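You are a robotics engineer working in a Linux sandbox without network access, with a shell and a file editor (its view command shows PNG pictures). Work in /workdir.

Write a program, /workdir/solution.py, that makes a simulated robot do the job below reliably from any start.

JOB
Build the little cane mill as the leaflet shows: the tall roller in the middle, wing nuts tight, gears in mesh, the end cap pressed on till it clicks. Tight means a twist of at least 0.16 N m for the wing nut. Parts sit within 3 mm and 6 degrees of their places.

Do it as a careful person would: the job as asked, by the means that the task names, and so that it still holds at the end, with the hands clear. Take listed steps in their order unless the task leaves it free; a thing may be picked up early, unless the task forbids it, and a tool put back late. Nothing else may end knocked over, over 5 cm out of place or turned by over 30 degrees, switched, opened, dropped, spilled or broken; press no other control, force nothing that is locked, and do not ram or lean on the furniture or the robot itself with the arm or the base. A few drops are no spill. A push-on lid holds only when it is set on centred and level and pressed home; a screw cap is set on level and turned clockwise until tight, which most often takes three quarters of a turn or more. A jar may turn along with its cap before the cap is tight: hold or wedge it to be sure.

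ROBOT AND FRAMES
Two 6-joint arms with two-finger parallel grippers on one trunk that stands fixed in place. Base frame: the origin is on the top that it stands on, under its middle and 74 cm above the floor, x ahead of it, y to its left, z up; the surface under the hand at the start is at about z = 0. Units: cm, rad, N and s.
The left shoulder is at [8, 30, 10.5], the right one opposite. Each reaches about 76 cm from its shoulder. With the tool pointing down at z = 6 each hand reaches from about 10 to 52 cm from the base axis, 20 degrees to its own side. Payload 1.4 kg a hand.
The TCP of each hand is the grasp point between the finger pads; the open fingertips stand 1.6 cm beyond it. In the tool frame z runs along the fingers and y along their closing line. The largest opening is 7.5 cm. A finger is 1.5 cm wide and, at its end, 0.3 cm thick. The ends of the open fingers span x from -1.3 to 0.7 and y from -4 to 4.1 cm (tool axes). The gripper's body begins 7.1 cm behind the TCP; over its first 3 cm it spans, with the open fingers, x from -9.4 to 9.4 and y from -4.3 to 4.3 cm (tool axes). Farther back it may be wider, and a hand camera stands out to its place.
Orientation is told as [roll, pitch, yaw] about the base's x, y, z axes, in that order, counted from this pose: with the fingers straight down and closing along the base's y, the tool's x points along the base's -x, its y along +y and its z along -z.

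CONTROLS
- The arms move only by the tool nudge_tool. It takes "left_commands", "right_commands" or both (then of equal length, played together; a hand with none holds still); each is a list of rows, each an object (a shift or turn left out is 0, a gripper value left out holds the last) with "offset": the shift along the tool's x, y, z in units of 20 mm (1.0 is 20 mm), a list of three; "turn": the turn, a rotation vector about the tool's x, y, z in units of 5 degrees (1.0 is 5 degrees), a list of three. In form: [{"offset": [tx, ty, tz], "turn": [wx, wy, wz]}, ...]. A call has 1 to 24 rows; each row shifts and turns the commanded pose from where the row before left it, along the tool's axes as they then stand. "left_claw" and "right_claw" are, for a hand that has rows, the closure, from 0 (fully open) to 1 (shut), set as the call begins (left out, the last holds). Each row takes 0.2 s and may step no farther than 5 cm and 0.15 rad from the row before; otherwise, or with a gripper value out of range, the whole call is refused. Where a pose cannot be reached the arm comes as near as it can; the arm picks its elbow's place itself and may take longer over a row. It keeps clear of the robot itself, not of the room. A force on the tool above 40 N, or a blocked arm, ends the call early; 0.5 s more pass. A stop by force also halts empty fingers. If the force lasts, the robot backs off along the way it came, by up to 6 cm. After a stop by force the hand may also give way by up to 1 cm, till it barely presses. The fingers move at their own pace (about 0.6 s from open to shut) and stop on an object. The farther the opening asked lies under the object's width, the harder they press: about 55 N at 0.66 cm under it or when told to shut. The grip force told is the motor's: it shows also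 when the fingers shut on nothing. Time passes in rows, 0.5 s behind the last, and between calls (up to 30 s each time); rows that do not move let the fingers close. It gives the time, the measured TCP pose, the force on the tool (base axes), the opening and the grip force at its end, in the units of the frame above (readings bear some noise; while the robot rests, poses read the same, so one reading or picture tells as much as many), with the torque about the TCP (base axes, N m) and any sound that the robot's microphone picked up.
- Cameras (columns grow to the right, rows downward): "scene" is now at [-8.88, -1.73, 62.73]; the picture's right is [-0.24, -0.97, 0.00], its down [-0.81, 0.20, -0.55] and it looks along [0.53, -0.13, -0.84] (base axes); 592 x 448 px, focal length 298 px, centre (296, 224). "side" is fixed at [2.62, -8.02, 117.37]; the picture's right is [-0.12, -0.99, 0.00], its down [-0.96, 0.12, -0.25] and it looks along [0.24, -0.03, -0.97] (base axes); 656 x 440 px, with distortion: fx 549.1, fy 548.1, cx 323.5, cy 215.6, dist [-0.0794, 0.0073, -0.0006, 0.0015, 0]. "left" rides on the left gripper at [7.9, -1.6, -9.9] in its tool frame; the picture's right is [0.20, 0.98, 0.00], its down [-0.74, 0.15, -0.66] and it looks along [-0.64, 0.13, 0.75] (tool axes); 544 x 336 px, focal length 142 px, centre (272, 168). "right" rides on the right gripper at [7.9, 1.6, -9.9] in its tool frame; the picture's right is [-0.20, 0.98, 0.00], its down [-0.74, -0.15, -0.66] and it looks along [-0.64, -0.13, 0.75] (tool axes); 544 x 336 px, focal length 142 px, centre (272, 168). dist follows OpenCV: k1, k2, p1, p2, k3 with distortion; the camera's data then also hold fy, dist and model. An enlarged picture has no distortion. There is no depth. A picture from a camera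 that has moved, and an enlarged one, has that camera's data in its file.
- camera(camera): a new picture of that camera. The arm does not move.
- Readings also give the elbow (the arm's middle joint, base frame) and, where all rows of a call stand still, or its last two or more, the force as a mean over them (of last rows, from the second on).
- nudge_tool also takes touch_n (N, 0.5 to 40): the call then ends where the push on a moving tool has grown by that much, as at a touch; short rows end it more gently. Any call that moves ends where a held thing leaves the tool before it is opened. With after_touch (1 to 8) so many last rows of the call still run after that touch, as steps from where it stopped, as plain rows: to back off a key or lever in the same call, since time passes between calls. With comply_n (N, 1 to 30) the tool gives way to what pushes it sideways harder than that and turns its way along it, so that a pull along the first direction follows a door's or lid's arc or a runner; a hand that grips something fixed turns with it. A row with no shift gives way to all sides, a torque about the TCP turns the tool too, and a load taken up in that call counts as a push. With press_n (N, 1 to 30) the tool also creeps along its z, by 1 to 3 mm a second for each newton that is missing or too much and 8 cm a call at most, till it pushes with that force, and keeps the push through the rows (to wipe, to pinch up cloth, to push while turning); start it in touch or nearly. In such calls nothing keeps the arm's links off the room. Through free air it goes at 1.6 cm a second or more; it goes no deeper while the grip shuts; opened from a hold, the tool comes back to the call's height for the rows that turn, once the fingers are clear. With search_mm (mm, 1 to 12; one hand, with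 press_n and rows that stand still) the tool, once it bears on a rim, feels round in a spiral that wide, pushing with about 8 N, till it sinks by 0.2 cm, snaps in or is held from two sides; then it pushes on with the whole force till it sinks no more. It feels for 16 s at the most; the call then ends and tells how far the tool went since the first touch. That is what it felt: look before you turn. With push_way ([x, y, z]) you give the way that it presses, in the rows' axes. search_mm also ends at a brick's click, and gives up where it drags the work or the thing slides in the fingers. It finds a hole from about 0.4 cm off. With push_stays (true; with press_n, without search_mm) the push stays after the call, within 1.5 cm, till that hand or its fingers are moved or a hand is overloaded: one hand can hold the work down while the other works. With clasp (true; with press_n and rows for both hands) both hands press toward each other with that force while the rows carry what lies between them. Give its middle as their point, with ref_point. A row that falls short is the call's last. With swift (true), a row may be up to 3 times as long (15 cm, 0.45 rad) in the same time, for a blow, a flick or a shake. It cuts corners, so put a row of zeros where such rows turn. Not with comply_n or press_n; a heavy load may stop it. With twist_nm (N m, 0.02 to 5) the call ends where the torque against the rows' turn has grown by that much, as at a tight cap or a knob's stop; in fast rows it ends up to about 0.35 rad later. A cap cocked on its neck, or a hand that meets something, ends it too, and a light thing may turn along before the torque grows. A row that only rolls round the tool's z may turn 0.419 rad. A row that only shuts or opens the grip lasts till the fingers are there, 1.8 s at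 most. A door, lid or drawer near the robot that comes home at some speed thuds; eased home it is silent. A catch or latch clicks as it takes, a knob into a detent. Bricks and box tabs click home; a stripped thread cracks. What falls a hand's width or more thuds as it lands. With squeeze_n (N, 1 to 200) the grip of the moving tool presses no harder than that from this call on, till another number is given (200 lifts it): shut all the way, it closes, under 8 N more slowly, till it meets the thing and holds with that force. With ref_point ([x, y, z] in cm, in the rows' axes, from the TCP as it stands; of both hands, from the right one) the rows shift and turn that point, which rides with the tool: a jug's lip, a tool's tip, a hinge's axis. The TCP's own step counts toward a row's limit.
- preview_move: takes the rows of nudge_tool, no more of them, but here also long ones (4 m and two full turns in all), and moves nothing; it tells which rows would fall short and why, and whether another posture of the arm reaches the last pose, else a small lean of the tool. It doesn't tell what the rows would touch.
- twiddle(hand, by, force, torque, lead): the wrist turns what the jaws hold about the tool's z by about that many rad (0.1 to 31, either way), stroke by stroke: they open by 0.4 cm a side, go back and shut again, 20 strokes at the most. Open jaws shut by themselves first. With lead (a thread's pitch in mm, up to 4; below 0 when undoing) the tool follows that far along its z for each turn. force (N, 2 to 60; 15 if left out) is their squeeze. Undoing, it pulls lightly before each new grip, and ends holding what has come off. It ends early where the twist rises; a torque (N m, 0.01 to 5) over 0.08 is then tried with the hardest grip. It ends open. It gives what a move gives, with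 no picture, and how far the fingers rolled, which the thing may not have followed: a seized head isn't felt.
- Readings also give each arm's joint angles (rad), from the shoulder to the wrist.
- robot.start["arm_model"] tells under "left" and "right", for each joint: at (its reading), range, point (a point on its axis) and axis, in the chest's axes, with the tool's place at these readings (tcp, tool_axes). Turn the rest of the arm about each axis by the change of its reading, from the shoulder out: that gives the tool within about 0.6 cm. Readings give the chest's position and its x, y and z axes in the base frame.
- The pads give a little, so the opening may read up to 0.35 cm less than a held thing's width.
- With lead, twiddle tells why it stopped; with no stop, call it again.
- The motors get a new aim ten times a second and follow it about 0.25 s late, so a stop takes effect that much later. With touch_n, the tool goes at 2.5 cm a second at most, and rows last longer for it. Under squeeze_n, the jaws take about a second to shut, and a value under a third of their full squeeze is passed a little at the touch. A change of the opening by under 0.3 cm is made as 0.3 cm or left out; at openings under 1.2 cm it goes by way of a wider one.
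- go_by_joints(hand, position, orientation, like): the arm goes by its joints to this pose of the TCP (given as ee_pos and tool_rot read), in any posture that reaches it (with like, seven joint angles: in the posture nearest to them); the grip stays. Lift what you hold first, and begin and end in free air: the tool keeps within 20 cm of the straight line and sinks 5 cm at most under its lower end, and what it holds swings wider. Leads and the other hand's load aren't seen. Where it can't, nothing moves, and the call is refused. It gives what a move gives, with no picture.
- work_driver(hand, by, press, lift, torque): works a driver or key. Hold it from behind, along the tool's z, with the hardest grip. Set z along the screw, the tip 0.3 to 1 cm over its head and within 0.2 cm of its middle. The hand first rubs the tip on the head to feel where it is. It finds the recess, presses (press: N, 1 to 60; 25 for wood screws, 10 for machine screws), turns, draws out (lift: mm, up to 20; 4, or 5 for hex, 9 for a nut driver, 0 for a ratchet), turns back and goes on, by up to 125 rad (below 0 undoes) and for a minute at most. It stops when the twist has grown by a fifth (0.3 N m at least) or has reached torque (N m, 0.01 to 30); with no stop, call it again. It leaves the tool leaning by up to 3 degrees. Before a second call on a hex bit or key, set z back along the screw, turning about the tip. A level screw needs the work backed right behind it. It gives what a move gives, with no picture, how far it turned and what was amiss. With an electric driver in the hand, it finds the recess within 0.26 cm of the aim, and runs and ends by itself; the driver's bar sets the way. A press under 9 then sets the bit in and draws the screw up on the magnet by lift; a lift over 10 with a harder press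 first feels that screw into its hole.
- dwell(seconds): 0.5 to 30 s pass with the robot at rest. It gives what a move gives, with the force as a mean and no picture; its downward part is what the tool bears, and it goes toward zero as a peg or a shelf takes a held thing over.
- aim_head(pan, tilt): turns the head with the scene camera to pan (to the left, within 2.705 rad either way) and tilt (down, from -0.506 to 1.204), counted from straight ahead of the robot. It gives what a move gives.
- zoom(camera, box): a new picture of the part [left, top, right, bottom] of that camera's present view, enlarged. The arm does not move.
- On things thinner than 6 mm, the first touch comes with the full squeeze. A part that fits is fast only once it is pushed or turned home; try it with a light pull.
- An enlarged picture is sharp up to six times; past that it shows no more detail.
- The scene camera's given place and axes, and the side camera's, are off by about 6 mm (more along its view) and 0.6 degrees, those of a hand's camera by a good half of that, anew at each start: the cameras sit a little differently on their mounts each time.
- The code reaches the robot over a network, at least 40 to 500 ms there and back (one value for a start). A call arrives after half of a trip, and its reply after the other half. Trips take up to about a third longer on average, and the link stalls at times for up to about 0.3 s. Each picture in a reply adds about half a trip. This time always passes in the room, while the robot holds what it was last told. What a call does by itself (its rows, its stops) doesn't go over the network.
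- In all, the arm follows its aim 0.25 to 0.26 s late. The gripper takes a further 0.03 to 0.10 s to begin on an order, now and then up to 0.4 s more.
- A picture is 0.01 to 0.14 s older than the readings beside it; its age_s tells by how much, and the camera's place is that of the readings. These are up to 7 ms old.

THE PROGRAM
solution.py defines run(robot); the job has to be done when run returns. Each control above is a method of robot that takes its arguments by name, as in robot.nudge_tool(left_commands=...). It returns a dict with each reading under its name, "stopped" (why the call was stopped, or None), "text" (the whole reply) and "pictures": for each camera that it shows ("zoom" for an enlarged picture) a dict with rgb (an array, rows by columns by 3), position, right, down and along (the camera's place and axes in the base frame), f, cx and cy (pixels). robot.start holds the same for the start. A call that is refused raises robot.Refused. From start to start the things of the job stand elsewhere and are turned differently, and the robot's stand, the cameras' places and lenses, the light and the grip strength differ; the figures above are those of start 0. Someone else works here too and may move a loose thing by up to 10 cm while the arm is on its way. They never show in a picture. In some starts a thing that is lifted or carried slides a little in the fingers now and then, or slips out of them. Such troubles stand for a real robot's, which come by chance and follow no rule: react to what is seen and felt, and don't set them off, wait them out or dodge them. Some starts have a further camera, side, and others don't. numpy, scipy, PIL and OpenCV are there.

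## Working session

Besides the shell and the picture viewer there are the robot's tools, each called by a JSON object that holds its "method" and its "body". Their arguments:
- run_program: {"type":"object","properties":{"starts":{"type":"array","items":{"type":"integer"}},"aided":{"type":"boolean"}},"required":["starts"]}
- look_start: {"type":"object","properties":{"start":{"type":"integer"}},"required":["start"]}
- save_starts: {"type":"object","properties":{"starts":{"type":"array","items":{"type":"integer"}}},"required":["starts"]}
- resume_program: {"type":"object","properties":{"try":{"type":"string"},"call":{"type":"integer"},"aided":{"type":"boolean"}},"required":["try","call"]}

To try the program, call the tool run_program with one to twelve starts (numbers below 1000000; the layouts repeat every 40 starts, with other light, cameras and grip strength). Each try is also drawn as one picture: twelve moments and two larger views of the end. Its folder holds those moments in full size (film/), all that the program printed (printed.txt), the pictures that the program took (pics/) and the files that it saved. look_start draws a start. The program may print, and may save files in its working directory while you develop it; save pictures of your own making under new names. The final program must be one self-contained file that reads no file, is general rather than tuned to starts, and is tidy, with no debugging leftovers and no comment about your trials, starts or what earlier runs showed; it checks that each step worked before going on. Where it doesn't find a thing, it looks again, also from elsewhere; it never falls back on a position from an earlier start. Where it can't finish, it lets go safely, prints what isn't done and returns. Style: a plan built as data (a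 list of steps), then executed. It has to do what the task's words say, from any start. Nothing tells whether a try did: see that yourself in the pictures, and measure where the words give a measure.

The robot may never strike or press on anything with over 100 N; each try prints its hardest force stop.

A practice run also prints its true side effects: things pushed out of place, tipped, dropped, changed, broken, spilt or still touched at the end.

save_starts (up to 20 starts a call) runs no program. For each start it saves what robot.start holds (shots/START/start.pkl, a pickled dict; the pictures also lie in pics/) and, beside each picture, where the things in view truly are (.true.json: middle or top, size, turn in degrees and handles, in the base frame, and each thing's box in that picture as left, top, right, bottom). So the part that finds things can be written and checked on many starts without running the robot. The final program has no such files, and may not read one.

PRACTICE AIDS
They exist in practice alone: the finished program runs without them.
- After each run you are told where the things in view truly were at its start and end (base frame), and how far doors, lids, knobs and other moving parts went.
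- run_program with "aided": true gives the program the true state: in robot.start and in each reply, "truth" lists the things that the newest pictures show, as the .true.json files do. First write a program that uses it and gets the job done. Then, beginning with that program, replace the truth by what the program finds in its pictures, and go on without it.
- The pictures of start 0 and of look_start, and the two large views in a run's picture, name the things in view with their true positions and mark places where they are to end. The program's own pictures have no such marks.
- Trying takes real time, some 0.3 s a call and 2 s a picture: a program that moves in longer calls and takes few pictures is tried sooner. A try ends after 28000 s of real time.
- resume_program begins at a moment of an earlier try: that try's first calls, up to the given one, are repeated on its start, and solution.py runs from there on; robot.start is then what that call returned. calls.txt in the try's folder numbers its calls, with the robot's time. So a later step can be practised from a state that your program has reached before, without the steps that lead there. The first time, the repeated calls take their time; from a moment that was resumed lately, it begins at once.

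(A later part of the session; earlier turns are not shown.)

```bash
cd /workdir && cat src/j_hands.py
```

```text
# ---------------------------------------------------------------- picking up and putting down

CLEAR, FAINT = 0.33, 0.24
LOOKOUTS = np.array([(x, y, 0.0) for x in (-14, 14) for y in (-36, -14, 14, 36)])


class Hands:
    """What the arms can do with any part."""

    def __init__(self, robot):
        self.link, self.world = Link(robot), World()
        self.world.arms = {side: Arm(self.link, side) for side in ("left", "right")}
        self.eyes = Eyes(self.link, self.world)

    # ---- getting about

    def clear_the_view(self):
        """Raise both hands from where they start and swing them aside."""
        for arm in self.world.arms.values():
            T = arm.tool
            outward = unit((T[:3, 3] - ARM_BASE[arm.side]) * (1, 1, 0))
            arm.glide(shifted(turned(T, cross(outward, Z) * 25 * DEG, T[:3, 3]), Z * 10), step=3.0)
            arm.follow([arm.q, np.array(PARKED[arm.side][0])])

    def park(self, arm, which=0):
        goal = np.array(PARKED[arm.side][which])
        if abs(arm.q - goal).max() > 0.1:
            arm.follow(self.world.find_path(arm, goal))
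            arm.bias = np.eye(4)

    def reopen(self, arm, opening):
        """Set the empty fingers; where they might touch something meanwhile, first go part of the way to the parking place."""
        def room(q):
            return np.min([self.world.arm_clearance(arm, q, between) for between in np.linspace(arm.opening, opening, 4)], 0)

        if abs(opening - arm.opening) < 0.15:
            return
        if room(arm.q[None])[0] < 0.6:
            path = self.world.find_path(arm, np.array(PARKED[arm.side][0]))
            for i, leg in enumerate(np.linspace(path[:-1], path[1:], 40, axis=1)):
                clear = leg[room(leg) > 1.2]
                if len(clear):
                    arm.follow(path[:i + 1] + [clear[0]])
                    break
        arm.set_opening(opening)

    def travel(self, arm, T, opening=None):
        for other in self.world.arms.values():
            if other is not arm and not other.held:
                self.park(other)
        if opening:
            self.reopen(arm, opening)
        if gap(arm.tool, T)[0] > 8:
            arm.bias = np.eye(4)
        q, room = arm.joints(T)
        if room < 0:
            raise Trouble(f"the {arm.side} arm doesn't reach there")
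        arm.follow(self.world.find_path(arm, q), 0.7 if arm.held else 1.0)
        arm.settle(T, 0.25, 1)

    # ---- looking

    def scenery(self, point, without=()):
        """The shapes by which a hand near this point tells where it is."""
        if abs(point[1]) > HOLDERS[0][1] - 2:
            return [self.world.board]
        return [(FOOT_SHAPE, self.world.mill)] + [(p.detail or p.kind.shape, p.T) for p in self.world.seated() if p not in without]

    def viewpoints(self, arm, point):
        """Postures in which the hand's camera has a point before it, and the room round the arm in each."""
        q = np.random.default_rng(2).uniform([-2.2, -0.6, 0.6, -0.3, -0.8, -1.7], [2.2, 1.3, 2.4, 1.4, 0.8, 1.7], (45000, 6))
        tools = arm.tool_at(q)
        seen = np.linalg.inv(tools @ arm.mount)[:, :3] @ np.r_[point, 1]
        far = np.linalg.norm(seen, axis=1)
        good = (far > 20) & (far < 36) & (abs(seen[:, 0]) < 0.7 * seen[:, 2]) & (tools[:, 2, 2] < -0.45)
        q = q[good & (seen[:, 1] < -0.05 * seen[:, 2]) & (seen[:, 1] > -0.75 * seen[:, 2])][:600]
        return q, self.world.arm_clearance(arm, q, OPEN, reach=9.0) if len(q) else np.zeros(0)

    def look_down_on(self, point):
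        """Take a hand to where its camera has a steep, clear view of a point. Returns that arm, or None."""
        options = []
        for arm in self.world.arms.values():
            q, gaps = self.viewpoints(arm, point)
            q = q[(gaps > 4) & (arm.tool_at(q)[:, 2, 3] > 17)]
            for posture, eye in zip(q, arm.camera_at(q)[:, :3, 3]):
                options.append((unit(eye - point)[2] - 0.01 * np.linalg.norm(eye - point), arm, posture))
        if not options:
            return None
        _, arm, posture = max(options, key=lambda option: option[0])
        self.travel(arm, arm.tool_at(posture))
        return arm

    def look_past_arms(self, parkings):
        for which in parkings:
            if self.world.missing():
                for arm in self.world.arms.values():
                    self.park(arm, which)
                self.eyes.survey(self.eyes.tiles(), self.eyes.shoot_fixed)

    def look_closely(self, kinds):
        """Look for the missing parts of these kinds with the hands' cameras: where they may be, then all round."""
        eyes, world = self.eyes, self.world
        for lead in world.open_leads(kinds)[:5]:
            arm = self.look_down_on(lead.middle) if world.missing([lead.kind]) else None
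            if arm:
                eyes.name_part(next(group for group in SEARCHES if lead.kind in group), eyes.close_ups(arm), lead.middle)
        for point in [part.middle * (1, 1, 0) for part in world.lost[-1:]] + list(LOOKOUTS):
            arm = self.look_down_on(point) if world.missing(kinds) else None
            if arm:
                eyes.survey([eyes.shoot(arm.side, point, 38.0)], eyes.close_ups(arm))
        for lead in world.open_leads(kinds):
            if world.missing([lead.kind]):
                world.parts.append(lead)
        world.leads = []

    def locate_camera(self, arm, view, q, spread):
        wrist, covers = arm.chain(q)[0][4], self.world.solids(fixtures=False)
        camera = Unknown(arm.camera_at(q), spread, 3.3 * spread, about=wrist)
        fit = Fit([Sighting(view, shape, [T], [camera], covers) for shape, T in ((FOOT_SHAPE, self.world.mill), (BOARD_SHAPE, np.eye(4)))],
                  [camera]).hunt((1.0, 0.5, 0.2, 0.05, 0.0, 0.0), round(3 + 6 * spread))
        say("cal", arm.side, np.round(fit.support, 2), fit.counts, camera.T[:3, 3] - camera.guess[:3, 3], "%.2f" % (gap(camera.T, camera.guess)[1] / DEG))  # DEV
        show("cal", fit)  # DEV
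        return Sight(view, q, camera.T, wrist, fit.doubt(camera), fit.score * (fit.counts[0] > 150))

    def reconcile(self, arm, sights):
        """Fit each view anew, starting from what the others tell. Returns the sights that agree."""
        for i, sight in enumerate(sights):
            arm.learn([other for other in sights if other is not sight and other.score > CLEAR])
            sights[i] = max(sight, self.locate_camera(arm, sight.view, sight.q, 0.5), key=lambda one: one.score)
        clear = [sight for sight in sights if sight.score > CLEAR]
        say("misfits", arm.learn(clear))  # DEV
        return [sight for sight, misfit in zip(clear, arm.learn(clear)) if misfit < 2.5]

    def calibrate(self, arm):
        """Look at the mill from several postures, to learn where the hand truly is."""
        q, gaps = self.viewpoints(arm, 3.0 * Z)
        sights, good = [], []
        while len(good) < 6 and len(sights) < 12:
            spread = [1.3, 0.9, 0.7, 0.6, 0.5, 0.5][len(good)]
            choice = q[gaps >= min(3.0 + 4.0 * spread, np.sort(gaps)[-12])]
            novelty = [np.linalg.norm((choice - sight.q) * [2, 1.5, 1.5, 1.5, 1.5, 0.7], axis=1) for sight in sights]
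            merit = np.min(novelty, 0) if sights else -np.linalg.norm(choice - np.median(choice, 0), axis=1)
            self.travel(arm, arm.tool_at(choice[merit.argmax()]))
            sights.append(self.locate_camera(arm, self.eyes.shoot(arm.side, 3.0 * Z, 30.0), arm.q, spread))
            good = [sight for sight in sights if sight.score > CLEAR]
            if len(good) >= 6:
                good = self.reconcile(arm, sights)
            if good:
                arm.learn(good)
        say("errors", arm.errors / ERROR_SIZES)  # DEV
        if len(good) < 4:
            raise Trouble(f"the {arm.side} hand's camera doesn't make out the mill")

    def sight_loose(self, arm, part):
        """Look at a part from over it, and put right both its pose and the hand's. Returns whether it lies as was thought."""
        kind, world = part.kind, self.world
        covers, size = world.covers([part]), 2 * min(kind.shape.radius, 6.5) + 3
        near, far = self.eyes.shoot(arm.side, part.middle, size), self.eyes.shoot_fixed(part.middle, 2 * kind.shape.radius + 4)
        place = Unknown(part.T, 0.15, min(3.0, 10 / kind.shape.radius), about=part.middle)
        tool, cameras = Unknown(arm.tool, 0.3, 0.4), [Unknown(view.C, 0.05, 0.001) for view in far]
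        close = Sighting(near, kind.shape, [place], [tool, arm.mount], covers)
        distant = [Sighting(view, kind.shape, [place], [camera], covers) for view, camera in zip(far, cameras)]
        Fit(distant, [place]).run((1.0, 0.2, 0.0))
        Fit([close], [tool]).hunt((1.3, 0.6, 0.2, 0.0), 4, 0.5)
        fit = Fit([close] + distant, [place, tool] + cameras).run((0.3, 0.1, 0.0, 0.0))
        say("sight", kind.name, np.round(fit.support, 2), fit.counts, "part", place.T[:3, 3] - part.T[:3, 3], "tool", tool.T[:3, 3] - arm.tool[:3, 3])  # DEV
        show("sight", fit)  # DEV
        if fit.score > CLEAR and gap(tool.T, arm.tool)[0] < 1.0:
            part.T = place.T
            arm.seen_at(tool.T)
            return True
        self.find_again(arm, part)
        world.parts[-1].misses = part.misses
        return False

    def find_again(self, arm, part):
        self.world.lose(part)
        if not self.eyes.name_part([part.kind], self.eyes.close_ups(arm), part.middle, 6.0):
            raise Trouble(f"the {part.kind.name} is no longer where it was")

    def fit_scene(self, arm, views, part, place, at_mill, loose=(), doubt=1.0, least=CLEAR):
        """Fit a part's place (in the hand if it is held), at the mill also the hand's pose and those of the parts
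        that sit loosely there. Returns how well the hand's camera sees the part, and how well it or else the fixed
        cameras see where the hand is."""
        tool, covers = Unknown(arm.tool, 0.25 * doubt, 0.4 * doubt), self.world.covers([part])
        links, solid = ([tool, place], arm.tool @ place.T) if part is arm.held else ([place], place.T)
        fixed = {view: Unknown(view.C, 0.1 if at_mill else 0.04, 0.001) for view in views if view.camera != arm.side}
        eyes = {view: [fixed[view]] if view in fixed else [tool, arm.mount] for view in views}
        wobbly = [Unknown(p.seat, 0.03, [0.7, 0.7, 2.0]) for p in loose]
        scenery = [(shape, T, T) for shape, T in self.scenery(solid[:3, 3], [part, *loose])]
        scenery += [(p.detail or p.kind.shape, p.T, unknown) for p, unknown in zip(loose, wobbly)]
        around = [Sighting(view, shape, [link], eyes[view], [c for c in covers if c[1] is not T] + [(part.kind.solid, solid)], 300)
                  for view in views for shape, T, link in scenery if at_mill]
        around = [s for s in around if len(s.trace()[1]) > 15]
        itself = [Sighting(view, part.kind.shape, links, eyes[view], covers) for view in views]
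        for group, unknown in ((around, tool), (itself, place)):
            if any(s.view not in fixed for s in group):
                Fit([s for s in group if s.view not in fixed], [unknown]).hunt((1.0, 0.4, 0.1, 0.0), 4, 0.4)
        blind = at_mill and sum(len(s.trace()[1]) for s in around if s.view not in fixed) < 120
        fit = Fit(itself + around, [tool, place, *fixed.values(), *wobbly])
        fit.best_of([fit.x, np.r_[np.zeros(6), fit.x[6:]]][:1 + at_mill], (0.5, 0.15, 0.0, 0.0)[1 - blind:], 0.48)
        seen, afar = ([fit.score_of([s for s in group if (s.view in fixed) == far]) for group in (itself, around)] for far in (False, True))
        if blind:
            seen[1] = min(afar)
        elif sum(count for s, count in zip(itself, fit.counts) if s.view in fixed) > 150:
            seen[1] = max(seen[1], min(seen[0], *afar) - 0.1)
        say("held" if part is arm.held else "seen", part.kind.name, np.round(seen, 2), np.round(fit.support[:len(itself)], 2), fit.counts[:len(itself)], "place", (place.T @ pose(part.kind.middle) - place.guess @ pose(part.kind.middle))[:3, 3], rotvec(inv(place.guess) @ place.T) / DEG, "tool", tool.T[:3, 3] - arm.tool[:3, 3], "%.1f" % (gap(tool.T, arm.tool)[1] / DEG))  # DEV
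        show("held", fit)  # DEV
        if seen[1] > least:
            arm.seen_at(tool.T)
            for p, unknown in zip(loose, wobbly):
                p.T = unknown.T
        return seen

    def sight_held(self, arm, at_mill=False, loose=(), doubt=1.0):
        """Look at the held part, to put right how it lies in the hand."""
        self.check_grip(arm)
        part, kind = arm.held, arm.held.kind
        T, size = arm.tool @ arm.in_hand, min(kind.shape.radius, 6.0)
        end, middle = T[:3, 3], apply(T, kind.middle)
        spans = [(end, 6.0), ((end + middle) / 2, 12 + 2 * size)] if at_mill else [(middle, 2 * size + 3)]
        views = [self.eyes.shoot(arm.side, *span) for span in spans] + self.eyes.shoot_fixed(middle, 2 * kind.shape.radius + 8)
        tries = [(doubt, 0, CLEAR), (2.0, 0, CLEAR), (4.0, 0, CLEAR)] + [(2.0, pivot, CLEAR + 0.05) for pivot in (18, -18, 36, -36, 54, -54)]
        for wider, pivot, least in tries + [(doubt, 0, FAINT)]:
            grip = Unknown(turned(arm.in_hand, Y * pivot * DEG, 0.5 * Z), 0.15 * wider, 3.0 * wider, about=0.5 * Z)
            seen = self.fit_scene(arm, views, part, grip, at_mill, loose, min(wider, 2.5), least)
            if min(seen[:1 + at_mill]) > least:
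                arm.in_hand = grip.T
                part.T = arm.tool @ arm.in_hand
                return
        raise Trouble(f"the {kind.name} in the hand can't be made out")

    def sight_seated(self, arm, part, turn=2.0):
        """Look at a part in the mill. Returns its pose as seen, or None."""
        size = part.kind.shape.radius
        views = [self.eyes.shoot(arm.side, part.middle, 2 * min(size, 6.0) + 8)] + self.eyes.shoot_fixed(part.middle, 2 * size + 8)
        for wider, angle in [(1.0, 0.0)] + [(3.0, angle) for angle in part.kind.other_turns()]:
            place = Unknown(part.T @ spin(angle), 0.12 * wider, [1.5 * wider, 1.5 * wider, turn * wider], about=part.middle)
            if self.fit_scene(arm, views, part, place, True, doubt=min(wider, 2.0))[0] > CLEAR + 0.05 * (angle != 0):
                return place.T
        return None

    # ---- taking and letting go

    def widest(self, arm, T, width, part):
        """How far the fingers can open round a part, with the tool at T."""
        q = arm.joints(np.array([T, T @ pose(-Z * APPROACH / 2)]))[0]
        openings = [min(OPEN, round(width + play, 1)) for play in (1.8, 1.4, 1.0, LEAST_PLAY)]
        gaps = [self.world.arm_clearance(arm, q, opening, [part], reach=0.5).min() for opening in openings]
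        return next(opening for opening, room in zip(openings, gaps) if room > min(0.3, gaps[-1] - 0.03))

    def pick_up(self, route):
        """Grip and lift a part. Returns False where the grip has to be chosen anew."""
        arm, part = route.arm, route.part
        part.T, part.misses = route.start, part.misses + ((arm.side, route.start @ route.grip),)
        opening = self.widest(arm, part.T @ route.grip, route.width, part)
        self.travel(arm, part.T @ route.grip @ pose(-Z * APPROACH), opening)
        if not self.sight_loose(arm, part):
            return False
        T = part.T @ route.grip
        if self.world.arm_clearance(arm, arm.joints(T[None])[0], opening, [part])[0] < -0.12:
            return False
        arm.glide(T @ pose(-Z * 2.5))
        arm.settle(T @ pose(-Z * 2.5), 0.1, 2)
        reply = arm.glide(T, step=0.6, touch_n=12)
        arm.settle(T, 0.08, 2)
        if part.kind is NUT and abs(part.tilt - 90 * DEG) < 15 * DEG:
            arm.reach(shifted(T, -Z * (self.world.clearance(T[None], hand_balls(arm.side, opening), [])[0] + 0.15)), step=0.3)
        say("at grip", reply["stopped"], (inv(T) @ arm.tool)[:3, 3], "open %.2f/%.2f" % (arm.opening, opening), reply[arm.side + "_ft_force"])  # DEV
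        reply = arm.set_opening(0.0)
        say("gripped %.2f of %.2f" % (arm.opening, route.width), reply[arm.side + "_gripper_force"], reply[arm.side + "_ft_force"])  # DEV
        on_corners = part.kind is GEAR and arm.opening > HUB_FLATS + 0.17
        if on_corners or not -0.45 < arm.opening - route.width < 0.25:
            arm.set_opening(opening)
            arm.glide(T @ pose(-Z * APPROACH))
            if on_corners:
                part.T = part.T @ spin(30 * DEG)
                return False
            raise Trouble(f"the grip on the {part.kind.name} missed")
        arm.held, arm.in_hand, arm.held_width, part.home = part, inv(route.grip), arm.opening, part.T
        T, arm.sent = arm.tool, arm.read()
        reply = arm.reach(T, shifted(T, Z * 1.0), shifted(T, Z * 3.2), step=0.7)
        say("lifted", reply[arm.side + "_ft_force"], "%.2f" % arm.opening, arm.tool[:3, 3] - T[:3, 3], (arm.q - arm.joints(shifted(T, Z * 3.2))[0]) / DEG)  # DEV
        arm.settle(shifted(T, Z * 3.2), 0.3, 2)
        self.check_grip(arm)
        part.misses = ()
        return True

    def shove(self, parts):
        """Slide one of these parts with the fingertips to where it is easier to grip."""
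        options = [option for part in parts if part.kind.shape.radius < 4.5 for option in shoves(self.world, part)]
        if not options:
            raise Trouble(f"no {parts[0].kind.name} is within reach")
        _, arm, part, start, move = max(options, key=lambda option: option[0])
        say("shove", arm.side, part.middle, move, "lean %.0f" % (angle_between(start[:3, 2], -Z) / DEG), ["%.1f" % o[0] for o in options])  # DEV
        before = part.middle
        self.travel(arm, shifted(start, 3 * Z), SHOVE_OPENING)
        if self.sight_loose(arm, part):
            start = shifted(start, (part.middle - before) * (1, 1, 0))
            arm.glide(start, step=0.6, touch_n=12)
            arm.settle(start, 0.1, 2)
            arm.glide(shifted(start, move), step=0.4, touch_n=15)
            way, T = unit(move), arm.tool
            part.T = shifted(part.T, way * max((T - start)[:3, 3] @ way - 0.8, 0))
            arm.glide(shifted(T, -0.7 * way), shifted(T, 3 * Z - 0.7 * way), step=0.6)
            self.find_again(arm, part)

    def check_grip(self, arm):
        if arm.opening < arm.held_width - 0.25:
            part, arm.held = arm.held, None
            part.T = arm.tool @ arm.in_hand
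            self.world.lose(part)
            raise Trouble(f"the {part.kind.name} slipped out of the fingers")

    def carry(self, route):
        """Bring the held part over the next spot of its route. Returns that spot and the part's pose there."""
        arm = route.arm
        self.sight_held(arm)
        for _ in range(3):
            grip = arm.in_hand
            spot, T = route.next_spot(inv(grip))
            self.travel(arm, station(T, *spot.way[-1]) @ inv(grip))
            self.sight_held(arm)
            if alike(grip, arm.in_hand):
                return spot, T
        raise Trouble(f"the {route.part.kind.name} keeps shifting in the fingers")

    def let_go(self, arm):
        part, T = arm.held, arm.tool
        part.T, arm.held = T @ arm.in_hand, None
        arm.reach(T, step=0.6)
        arm.set_opening(self.widest(arm, T, arm.held_width + 0.15, part))
        say("opened", (inv(T) @ arm.tool)[:3, 3], rotvec(inv(T) @ arm.tool) / DEG)  # DEV
        arm.glide(T @ pose(-Z * APPROACH), step=1.0)

    def move_part(self, arm, T):
        A = arm.tool @ arm.in_hand
        shares = np.linspace(0, 1, 2 + int(gap(A, T)[1] / 0.1))[1:]
        arm.glide(*[blend(A, T, s) @ inv(arm.in_hand) for s in shares], step=0.6)
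        arm.settle(T @ inv(arm.in_hand), 0.08, 2)
        arm.held.T = arm.tool @ arm.in_hand

    def line_up(self, arm, seat, entry, aside=0.0, loose=(), aim=None):
        """Bring the held part straight over a seat, till its end is about to enter. Returns the seat as it was seen."""
        kind = arm.held.kind
        for look in range(6):
            self.sight_held(arm, True, loose, 1.0 if look == 0 else 0.5)
            T, seat = arm.held.T, aim() if aim else seat
            if kind.turns == 24:
                seat = seat @ spin(rotvec(inv(seat) @ T)[2])
            off, allowed = inv(shifted(seat, aside)) @ T, 0.11 + 0.02 * look
            say("  off", off[:3, 3] - Z * entry, rotvec(off) / DEG)  # DEV
            tilt, turn = angle_between(off[:3, 2], Z), abs(rotvec(off)[2])
            true = tilt < min(1.5 * DEG, allowed / kind.shape.half[:2].max()) and turn < (allowed / 12 if kind is BRIDGE else 3 * DEG)
            if math.hypot(*off[:2, 3]) < allowed and true and off[2, 3] < entry + 0.55:
                break
            if math.hypot(*off[:2, 3]) > 2.5 or tilt > 14 * DEG:
                raise Trouble(f"the {kind.name} has shifted in the fingers")
            self.move_part(arm, shifted(seat, aside + Z * (entry + 0.3)))
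        return seat

    def height_over(self, arm, seat):
        arm.held.T = arm.tool @ arm.in_hand
        return arm.held.T[2, 3] - seat[2, 3]

    def lower(self, arm, seat, ledges=(), most=12.0, twist=0.0, firm=3.0):
        """Let the held part down till it bears on something with the most force allowed, or lightly on its seat.
        Returns how far short of the seat it stays."""
        height, force, arm.sent = self.height_over(arm, seat), 0.0, arm.aim(arm.q)
        for _ in range(40):
            stride = 0.15 if force else min([1.2] + [max(height - ledge + 0.35, 0.5) for ledge in ledges if height > ledge - 0.2])
            goal = shifted(seat, Z * max(height - stride, -0.1))
            turns = np.array([1, -1, 0]) * twist * min(4 * force / most, 3) if force and twist and height > 0.3 else (0,)
            reply = arm.reach(*[goal @ spin(turn) @ inv(arm.in_hand) for turn in turns], force=force, step=0.4)
            asked, before, height = height - goal[2, 3] + seat[2, 3], height, self.height_over(arm, seat)
            say("   down %.0f" % force, arm.held.T[:3, 3] - seat[:3, 3], rotvec(arm.held.T @ inv(seat)) / DEG, reply[arm.side + "_ft_force"], extra(reply))  # DEV
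            self.check_grip(arm)
            if height < -0.2 or height < 0.25 and force >= firm or force >= most and before - height < 0.1:
                break
            if height < 0.15 or before - height < max(0.55 * asked, 0.1):
                force += 3.0
            elif before - height > 0.3:
                force = 0.0
        return height

    def put_in(self, arm, seat, ledges, loose=(), aim=None, **how):
        """Line the held part up and lower it into its seat; where it catches, lift it and try a little aside."""
        for attempt in range(6):
            aside = 0.17 * (attempt > 1) * rot(Z * attempt * 2.4) @ X
            seen = self.line_up(arm, seat, ledges[0], aside, loose, aim)
            checkpoint(self, "lined", arm.side, seen, ledges)  # DEV
            if self.lower(arm, shifted(seen, aside), ledges, **how) < 0.3:
                return seen
            arm.reach(shifted(arm.tool, Z * (ledges[0] + 0.8 - self.height_over(arm, seat))), step=0.5)
        raise Trouble(f"the {arm.held.kind.name} doesn't go in")

    def ease_down(self, arm, seat, shoulder, loose):
        """Work the held part down over a shoulder in small circles, till it is seen to lie on its seat."""
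        for attempt in range(6):
            heights = shoulder + np.linspace(0.35, -0.45, 16)
            asides = [0.3 * rot(Z * (2.1 * i + attempt)) @ X for i in range(len(heights))]
            arm.reach(*[shifted(seat, Z * height + aside) @ inv(arm.in_hand) for height, aside in zip(heights, asides)], step=0.6)
            self.lower(arm, seat, most=3.0)
            self.sight_held(arm, True, loose, 0.5)
            say("  eased", (inv(seat) @ arm.held.T)[:3, 3], "%.1f" % (arm.held.tilt / DEG))  # DEV
            if self.height_over(arm, seat) < 0.3 and arm.held.tilt < 1.7 * DEG:
                return
            self.move_part(arm, shifted(seat, Z * (shoulder + 0.5)))
        raise Trouble(f"the {arm.held.kind.name} doesn't go down")

    def set_down(self, arm, spot, T):
        """Let the held part go at a spot on its way."""
        part = arm.held
        if spot.socket:
            self.put_in(arm, T, (2.0,))
        else:
            self.lower(arm, T, most=3.0)
        self.let_go(arm)
        part.T = spot.rest.T

    def rise(self, arm):
        """Draw the hand and what it holds straight up, out of whatever it is in."""
        for _ in range(8):
            goal = shifted(arm.tool, Z * 1.6)
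            q, room = arm.joints(goal)
            if room < 0 or arm.room(q[None], arm.opening)[0] < 0:
                return
            if self.world.arm_clearance(arm, arm.q[None], arm.opening, load=self.world.load_of(arm))[0] > 0.4:
                return
            arm.glide(goal, step=0.6)
```

```bash
cd /workdir && cat src/k_build.py harness.py exp/go.py
```

```text
# ---------------------------------------------------------------- building the mill

ATTEMPTS = 6


def arc(start, end, step):
    """Angles from start to end, closer together at both ends."""
    count = math.ceil(abs(end - start) / step) + 1
    speed = np.minimum(np.minimum(np.arange(count) + 1, np.arange(count, 0, -1)) / 2, 1)
    return start + (end - start) * np.cumsum(speed) / speed.sum()


def sits_right(T, seat):
    return gap(T, seat)[0] < 0.45 and angle_between(T[:3, 2], Z) < 7 * DEG


class Builder(Hands):
    """The skills that the plan's steps name."""

    def seat_of(self, step):
        return self.world.mill @ pose(step.seat, rot(Z * step.heading * DEG))

    def fetch(self, step, goals):
        """Get a part for the step into a hand, gripped so that it can go to one of the goals, and bring it over that."""
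        for _ in range(12):
            parts = self.world.loose(step.kind)
            if not parts:
                raise Trouble(f"no {step.kind.name} is in sight")
            in_the_way = [p for p in parts if np.linalg.norm(p.T[:2, 3] - goals[0].T[:2, 3]) < 2.0]
            route = (cheapest(Route(self.world, part, goals) for part in in_the_way or parts)
                     or cheapest(route for part in parts for route in clearing_routes(self.world, part)))
            if route: say("route", step.name, route.arm.side, "%.1f" % route.cost, route.part.middle, "tilt %.0f" % (route.part.tilt / DEG), "w %.2f" % route.width, "lean %.0f" % (angle_between((route.start @ route.grip)[:3, 2], -Z) / DEG), route.grip[:3, 3])  # DEV
            if not route:
                self.shove(parts)
            elif self.pick_up(route):
                if in_the_way:
                    route.part.home = None
                    self.rise(route.arm)
                spot, T = self.carry(route)
                if spot in goals:
                    checkpoint(self, "over", step, route.arm.side, spot, T)  # DEV
                    return route.arm, spot, T
                self.set_down(route.arm, spot, T)
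        raise Trouble(f"the {step.kind.name} can't be gripped the right way")

    def leave(self, arm, seat):
        """Let the held part go in its seat, and see that it sits there."""
        part = arm.held
        self.let_go(arm)
        part.T = seat
        seen = self.sight_seated(arm, part)
        say("TRUE", truths(part.kind.name.split()[-1]))  # DEV
        if seen is not None and not sits_right(seen, seat):
            part.T = seen
            raise Trouble(f"the {part.kind.name} doesn't sit right")
        part.T = part.seat = seat if seen is None else seat @ spin(rotvec(inv(seat) @ seen)[2])

    def set_on(self, step, most):
        """Fetch a round part and lower it into its seat. Returns the arm, which still holds it, and the seat."""
        top = step.ledges[0] + HOVER
        arm, _, seat = self.fetch(step, [Spot(self.seat_of(step), 24, ((0, 0), (top / 2, 0), (top, 0)), socket=True)])
        return arm, self.put_in(arm, seat, step.ledges, most=most)

    def slip_on(self, step):
        self.leave(*self.set_on(step, step.push))

    def press_on(self, step):
        """Set the cap on and press ever harder till it clicks."""
        clicks = self.link.clicks
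        arm, seat = self.set_on(step, 6.0)
        for force in np.arange(6.0, step.push + 1, 3.0):
            if self.link.clicks == clicks:
                reply = arm.reach(shifted(seat, -0.2 * Z) @ inv(arm.in_hand), force=force, step=0.3)
                say("   press %.0f" % force, self.height_over(arm, seat), reply[arm.side + "_ft_force"], extra(reply))  # DEV
        if self.link.clicks == clicks:
            raise Trouble("the end cap doesn't click")
        self.leave(arm, seat)

    def over_shaft(self, seat, roller, height):
        """The seat, moved to where the roller's shaft is seen at that height."""
        along = height - roller.seat[2, 3]
        return lambda: shifted(seat, (apply(roller.T, Z * along) - seat[:3, 3]) * (1, 1, 0))

    def lay_bridge(self, step):
        """Thread the bridge on the tall shaft, then on the other shafts and the studs."""
        pause, top = 3.7, step.ledges[0] + HOVER
        arm, spot, seat = self.fetch(step, [
            Spot(self.seat_of(step), 2, ((0, 0), (pause, 0), (pause, turn * DEG), (top, turn * DEG)), socket=True, cost=abs(turn) / 30)
            for turn in range(-60, 61, 15)])
        rollers, halfway = self.world.seated(KING_ROLLER, SIDE_ROLLER), station(seat, *spot.way[-2])
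        on_king = self.over_shaft(halfway, self.world.seated_at(seat, KING_ROLLER), 15.5)
        self.put_in(arm, halfway, np.subtract(step.ledges[:2], pause), rollers, on_king, firm=0.0)
        threaded = step.ledges[4] + 0.5
        self.put_in(arm, station(seat, threaded), np.subtract(step.ledges[2:4], threaded), rollers, most=6.0, twist=0.5 * DEG, firm=0.0)
        self.ease_down(arm, seat, step.ledges[4], rollers)
        self.leave(arm, seat)

    def screw_on(self, step):
        """Set a wing nut on its stud's thread and give it a first turn."""
        half = 30 * DEG
        way = ((0, -half), (0, half), (step.ledges[0] + HOVER, half))
        arm, _, thread = self.fetch(step, [Spot(self.seat_of(step), 24, way, socket=True)])
        self.put_in(arm, thread @ spin(half), step.ledges)
        arm.reach(*[thread @ spin(turn) @ inv(arm.in_hand) for turn in arc(half, -half, 0.1)], force=3.0)
        self.leave(arm, thread @ spin(-half))

    def tighten(self, step):
        """Turn a wing nut down stroke by stroke, gripping two flats of its body or the tips of its wings."""
        seat = self.seat_of(step)
        nut = self.world.seated_at(seat, NUT)
        arm, grip, first, last = widest_sweep(self.world, seat, nut)
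        height, wings = nut.T[2, 3] - seat[2, 3], heading((inv(seat) @ nut.T)[:3, 0])

        def at(bearing):
            return station(seat, max(height, 0.0), bearing) @ grip

        def bearing_now():
            middle = (first + last) / 2
            return middle + wrap(heading((inv(seat) @ arm.tool @ inv(grip))[:3, 0]) - middle)

        def next_grip():
            return max((first - (first - wings - offset * DEG) % math.pi, offset * DEG) for offset in (22.5, 90, -22.5))

        self.travel(arm, shifted(at(next_grip()[0]), 1.2 * Z), NUT_OPENING)
        seen = self.sight_seated(arm, nut, 6.0)
        if seen is not None:
            wings = heading((inv(seat) @ seen)[:3, 0])
        for stroke in range(36):
            start, offset = next_grip()
            arm.sweep([at(bearing) for bearing in arc(bearing_now(), start, 0.3)], NUT_OPENING, swift=True)
            arm.settle(at(start), 0.2, 1)
            reply = arm.sweep([at(bearing) for bearing in arc(start, last, 0.3 if height > 0.1 else 0.16)], 0.0, swift=True, twist_nm=0.25)
            if arm.opening < 1.2:
                raise Trouble("the fingers missed the wing nut")
            while (reply["stopped"] or reply[arm.side + "_torque"][2] > 0.22) and bearing_now() > last:
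                say("  stop", extra(reply), reply[arm.side + "_torque"], "%.0f" % (bearing_now() / DEG))  # DEV
                reply = arm.glide(at(bearing_now() - 6 * DEG))
                if reply[arm.side + "_torque"][2] > TIGHT:
                    break
            height -= (start - bearing_now()) * THREAD_PITCH / (2 * math.pi)
            wings = bearing_now() - offset
            nut.T = nut.seat = station(seat, max(height, 0.0), wings)
            say("stroke %.0f..%.0f w %.2f h %.2f" % (start / DEG, bearing_now() / DEG, arm.opening, height), reply[arm.side + "_torque"], extra(reply))  # DEV
            if reply[arm.side + "_torque"][2] > TIGHT:
                arm.glide(arm.tool)
                arm.set_opening(NUT_OPENING)
                arm.glide(shifted(arm.tool, Z * 1.6))
                nut.T = nut.seat = station(seat, 0.0, wings)
                seen = self.sight_seated(arm, nut, 6.0)
                say("TRUE", truths("nut"))  # DEV
                if seen is not None and seen[2, 3] > seat[2, 3] + 0.3:
                    raise Trouble("the wing nut is stuck short of the bridge")
                nut.tight = True
                return
        raise Trouble("the wing nut doesn't get tight")

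    def key_on(self, step):
        """Slide a gear or the crank on the flats of its shaft, and turn it to its heading before any teeth meet."""
        seat, top = self.seat_of(step), step.ledges[0] + HOVER
        roller = self.world.seated_at(seat, KING_ROLLER, SIDE_ROLLER)
        for arm in self.world.arms.values():
            self.park(arm)
        roller.detail = SHAFT_SHAPES[roller.kind.name]
        flats = self.eyes.find_turn(roller, roller.detail, 60) + (30 * DEG if step.kind is CRANK else 0)
        turn, pause = wrap(flats - step.heading * DEG, 60 * DEG), 0.0
        if roller.kind is SIDE_ROLLER:
            neighbour = self.eyes.find_turn(self.world.seated_at(self.world.mill, GEAR), GEAR.shape, 30)
            meshing, pause = wrap(turn + neighbour, 30 * DEG), step.ledges[1]
            seat, turn = seat @ spin(turn - meshing), meshing
        way = ((0, 0), (pause, -HEX_PLAY), (pause, HEX_PLAY), (pause, turn), (top, turn - 0.2), (top, turn + 0.2), (top, turn))
        sixths = range(-2, 4) if step.kind is CRANK else [0]
        goals = [Spot(seat @ spin(k * 60 * DEG), step.kind.turns, way, socket=True, cost=12.0 * (k != 0)) for k in sixths]
        arm, _, seat = self.fetch(step, goals)
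        ledges = [ledge - pause for ledge in step.ledges if ledge > pause]
        aim = self.over_shaft(station(seat, pause, turn), roller, seat[2, 3] + step.ledges[0])
        entered = self.put_in(arm, aim(), ledges, [roller], aim, most=step.push, twist=9 * DEG, firm=0.0)
        seat = pose([*entered[:2, 3], seat[2, 3]], seat[:3, :3])
        beyond = -math.copysign(HEX_PLAY, turn)
        arm.reach(*[station(seat, pause + 0.1, angle) @ inv(arm.in_hand) for angle in (*arc(turn, beyond, 0.1), beyond / 2, 0.0)])
        outward = 0.02 * (seat - self.world.mill)[:3, 3] * (1, 1, 0)
        if self.lower(arm, shifted(seat, outward), step.ledges, step.push, twist=5 * DEG) > 0.3:
            raise Trouble(f"the {step.kind.name} doesn't go down")
        roller.T = roller.seat = roller.seat @ spin(-turn)
        roller.detail = None
        self.leave(arm, seat)

    # ---- keeping track

    def get_ready(self):
        self.clear_the_view()
        self.eyes.find_mill()
        tiles = self.eyes.tiles()
        self.eyes.find_bystanders(tiles)
        self.eyes.survey(tiles, self.eyes.shoot_fixed)
        self.look_past_arms([1])
        checkpoint(self, "surveyed")  # DEV
        for arm in self.world.arms.values():
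            self.calibrate(arm)
        self.look_closely(KINDS)
        self.eyes.sort_rollers()

    def free_hands(self):
        """Put down what the hands hold, and take them out of the way."""
        for arm in self.world.arms.values():
            if not arm.held and arm.opening < NUT_OPENING - 0.5 and self.world.arm_clearance(arm, arm.q[None], NUT_OPENING)[0] > 0:
                arm.set_opening(NUT_OPENING)
            self.rise(arm)
            if arm.held:
                self.put_aside(arm)
        for arm in self.world.arms.values():
            self.park(arm)

    def put_aside(self, arm):
        """Lay the held part down in a free place or where it was taken from, or else as flat as the grip allows."""
        world, part, grip = self.world, arm.held, inv(arm.in_hand)
        spots = way_stations(world, part)
        if part.home is not None:
            spots.append(Spot(part.home, 1, rest=Spot(part.home, 1), cost=1.0))
        found = best_spot(world, arm, part, grip, arm.held_width, spots, np.zeros(len(spots)))
        if not found:
            spots = way_stations(world, part, [(tilt, tilt) for tilt in range(5, 180, 10)])
            heights = np.array([4 * apply(spot.T, part.kind.middle)[2] for spot in spots])
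            found = best_spot(world, arm, part, grip, max(arm.held_width, 1.3), spots, heights)
        if not found:
            raise Trouble(f"the {part.kind.name} can't be laid down")
        spot, T = found
        self.travel(arm, station(T, *spot.way[-1]) @ grip)
        self.set_down(arm, spot, T)

    def check_work(self):
        """See that the mill holds all that has been put in. A part that two looks don't find there is lost."""
        for part in self.eyes.check_mill():
            arm = self.look_down_on(part.middle)
            if arm and self.eyes.is_absent(part, self.eyes.close_ups(arm)(part.middle, 2 * part.kind.shape.radius + 6)):
                self.world.lose(part)
                raise Trouble(f"the {part.kind.name} is no longer in its place")

    def look_in_seat(self, step):
        """A part that got out of the fingers over its seat may be on its way in, or in it."""
        seat, world = self.seat_of(step), self.world
        lost = [p for p in world.lost if p.kind is step.kind and np.linalg.norm((p.T - seat)[:2, 3]) < 3]
        arm = self.look_down_on(seat[:3, 3]) if lost and world.missing([step.kind]) else None
        if arm:
            views, turn = self.eyes.close_ups(arm)(seat[:3, 3], 2 * step.kind.shape.radius + 8), rotvec(inv(seat) @ lost[-1].T)[2]
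            fits = [fit_part(step.kind, views, station(seat, height, turn + more), world.covers())
                    for height in (0, *step.ledges) for more in step.kind.other_turns()]
            fit, T = max(fits, key=lambda pair: pair[0].score)
            say("in seat? %.2f" % fit.score, (inv(seat) @ T)[:3, 3], rotvec(inv(seat) @ T) / DEG)  # DEV
            if fit.score > CLEAR + 0.05:
                world.parts.append(Part(step.kind, T, T if sits_right(T, seat) else None))

    def take_stock(self, step):
        self.check_work()
        self.eyes.check_parts()
        self.look_in_seat(step)
        self.look_past_arms([0, 1])
        self.look_closely([step.kind])
        self.eyes.sort_rollers()

    def is_done(self, step):
        """Whether the step's seat is filled, and, for a nut that is to be tightened, whether that was felt."""
        there = [p for p in self.world.seated(step.kind) if np.linalg.norm((p.seat - self.seat_of(step))[:2, 3]) < 1.5]
        return bool(there) and (step.skill != "tighten" or there[0].tight)

    def to_do(self):
        return [step for step in PLAN if not self.is_done(step)]

    def work(self):
        """Do the plan's steps in their order. Where one goes wrong, clear up, look again and go on from there."""
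        failures, shaken, step = dict.fromkeys(PLAN, 0), False, PLAN[0]
        while shaken or self.to_do():
            step = (self.to_do() or [step])[0]
            checkpoint(self, "step", step)  # DEV
            if not self.world.is_open(self.seat_of(step), step.kind, self.world.seated()):
                raise Trouble(f"the way to the {step.kind.name}'s seat is closed")
            try:
                if shaken:
                    self.free_hands()
                    self.take_stock(step)
                else:
                    getattr(self, step.skill)(step)
                    self.check_work()
                shaken = False
            except Exception as mishap:
                say("TROUBLE", mishap, "" if isinstance(mishap, Trouble) else traceback.format_exc())  # DEV
                failures[step], shaken = failures[step] + 1, True
                if failures[step] == ATTEMPTS:
                    raise

    def withdraw(self):
        """End with empty hands, clear of the work; at the worst, set down what they hold right below them."""
        try:
            self.free_hands()
        except Exception:
            for arm in self.world.arms.values():
                with suppress(Trouble):
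                    T = arm.tool
                    if arm.held:
                        arm.glide(shifted(T, Z * (TABLE - T[2, 3])), step=0.6, touch_n=8)
                    arm.set_opening(min(arm.opening + 1.0, OPEN))
                    arm.glide(shifted(T, 4 * Z), touch_n=8)


def run(robot):
    builder = Builder(robot)
    try:
        builder.get_ready()
        builder.work()
        print("The mill is built.")
    except Exception as mishap:
        say("GAVE UP", traceback.format_exc())  # DEV
        print(f"Stopped: {mishap}. Not done: {'; '.join(step.name for step in builder.to_do())}.")
    builder.withdraw()

# ======== dev harness
import os, pickle, sys, time, traceback, io
np.set_printoptions(precision=2, suppress=True, linewidth=200)
_D = dict(n=0, t0=time.time(), img=0, robot=None)
def say(*a):
    with open('log.txt', 'a') as f: print('%4d %4.0f' % (_D['n'], time.time() - _D['t0']), *a, file=f)
def show(tag, fit):
    os.makedirs('dbg', exist_ok=True); views = []
    for s in fit.sightings:
        if s.view not in views: views.append(s.view)
    ims = []
    for v in views:
        im = v.rgb[..., ::-1].copy()
        for s in fit.sightings:
            if s.view is v:
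                for p in s.trace()[1]: cv2.circle(im, tuple((p * 16).astype(int)), 9, (0, 255, 0), -1, cv2.LINE_AA, 4)
        ims.append(cv2.copyMakeBorder(im, 0, 448 - im.shape[0], 0, 0, 0))
    cv2.imwrite('dbg/%04d_%s.jpg' % (_D['n'], tag), np.hstack(ims), [1, 90])
_NAMED = lambda: {**{'K' + k.name: k for k in KINDS}, **{'S' + s.name: s for s in PLAN}, **{n: v for n, v in globals().items() if n.endswith('_SHAPE') or isinstance(v, type) and v.__module__ == Shape.__module__}}
class _P(pickle.Pickler):
    def persistent_id(s, o):
        if isinstance(o, _Robot): return 'robot'
        return s.names.get(id(o))
class _U(pickle.Unpickler):
    def persistent_load(s, n): return _D['robot'] if n == 'robot' else _NAMED()[n]
def checkpoint(b, tag, *args):
    os.makedirs('ck', exist_ok=True)
    with open('ck/%04d.pkl' % _D['n'], 'wb') as f:
        p = _P(f); p.names = {id(v): n for n, v in _NAMED().items()}; p.dump((b, tag, args, None))
    say('CK', tag, *[a.name for a in args if isinstance(a, Step)])
def restore(path):
    b, tag, args, parts = _U(open(path, 'rb')).load()
    b.link.clicks = getattr(b.link, 'clicks', 0); b.link.last = _D['robot'].start; _D['n'] = int(os.path.basename(path)[:4])
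    for a in b.world.arms.values(): a.caution = getattr(a, 'caution', 0.0)
    return b, args
def extra(r): return ' / '.join(l for l in r['text'].splitlines() if not l.startswith(('time_s', 'left_', 'right_', 'chest', 'head', 'left joints', 'right joints')))[:500]
def truths(*names):
    if not _D['robot'].start.get('truth'): return ''
    r = _D['robot'].camera(camera='scene')
    return [(t['centre'], t['yaw'], t['tilt']) for t in r.get('truth', []) if any(n in t['name'] for n in names)]
def snap(b, tag, camera, point, height):
    os.makedirs('dbg', exist_ok=True); cv2.imwrite('dbg/%04d_%s.jpg' % (_D['n'], tag), b.eyes.shoot(camera, np.array(point, float), height).rgb[..., ::-1])
class _Robot:
    def __init__(s, r): s.r, s.start, s.Refused = r, r.start, r.Refused
    def __getattr__(s, name):
        f = getattr(s.r, name)
        def call(**k):
            r = f(**k); _D['n'] += 1; _D['last'] = r
            if r.get('truth'): _D['truth'] = r['truth']
            if name not in ('zoom', 'camera'):
                with open('moves.txt', 'a') as o: print(_D['n'], name, {a: (len(v) if 'commands' in a else v) for a, v in k.items()}, '|', extra(r), file=o)
            return r
        return call
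_run = run
def run(robot):
    _D['robot'] = robot = _Robot(robot); _D['t0'] = time.time()
    try: experiment(robot)
    except Exception: say(traceback.format_exc())
    say('END')
def experiment(robot): _run(robot)
def go_on(b): b.work(); b.withdraw()
def experiment(robot):
    b, args = restore(open('/workdir/exp/ck.txt').read().split()[0]); go_on(b)
```

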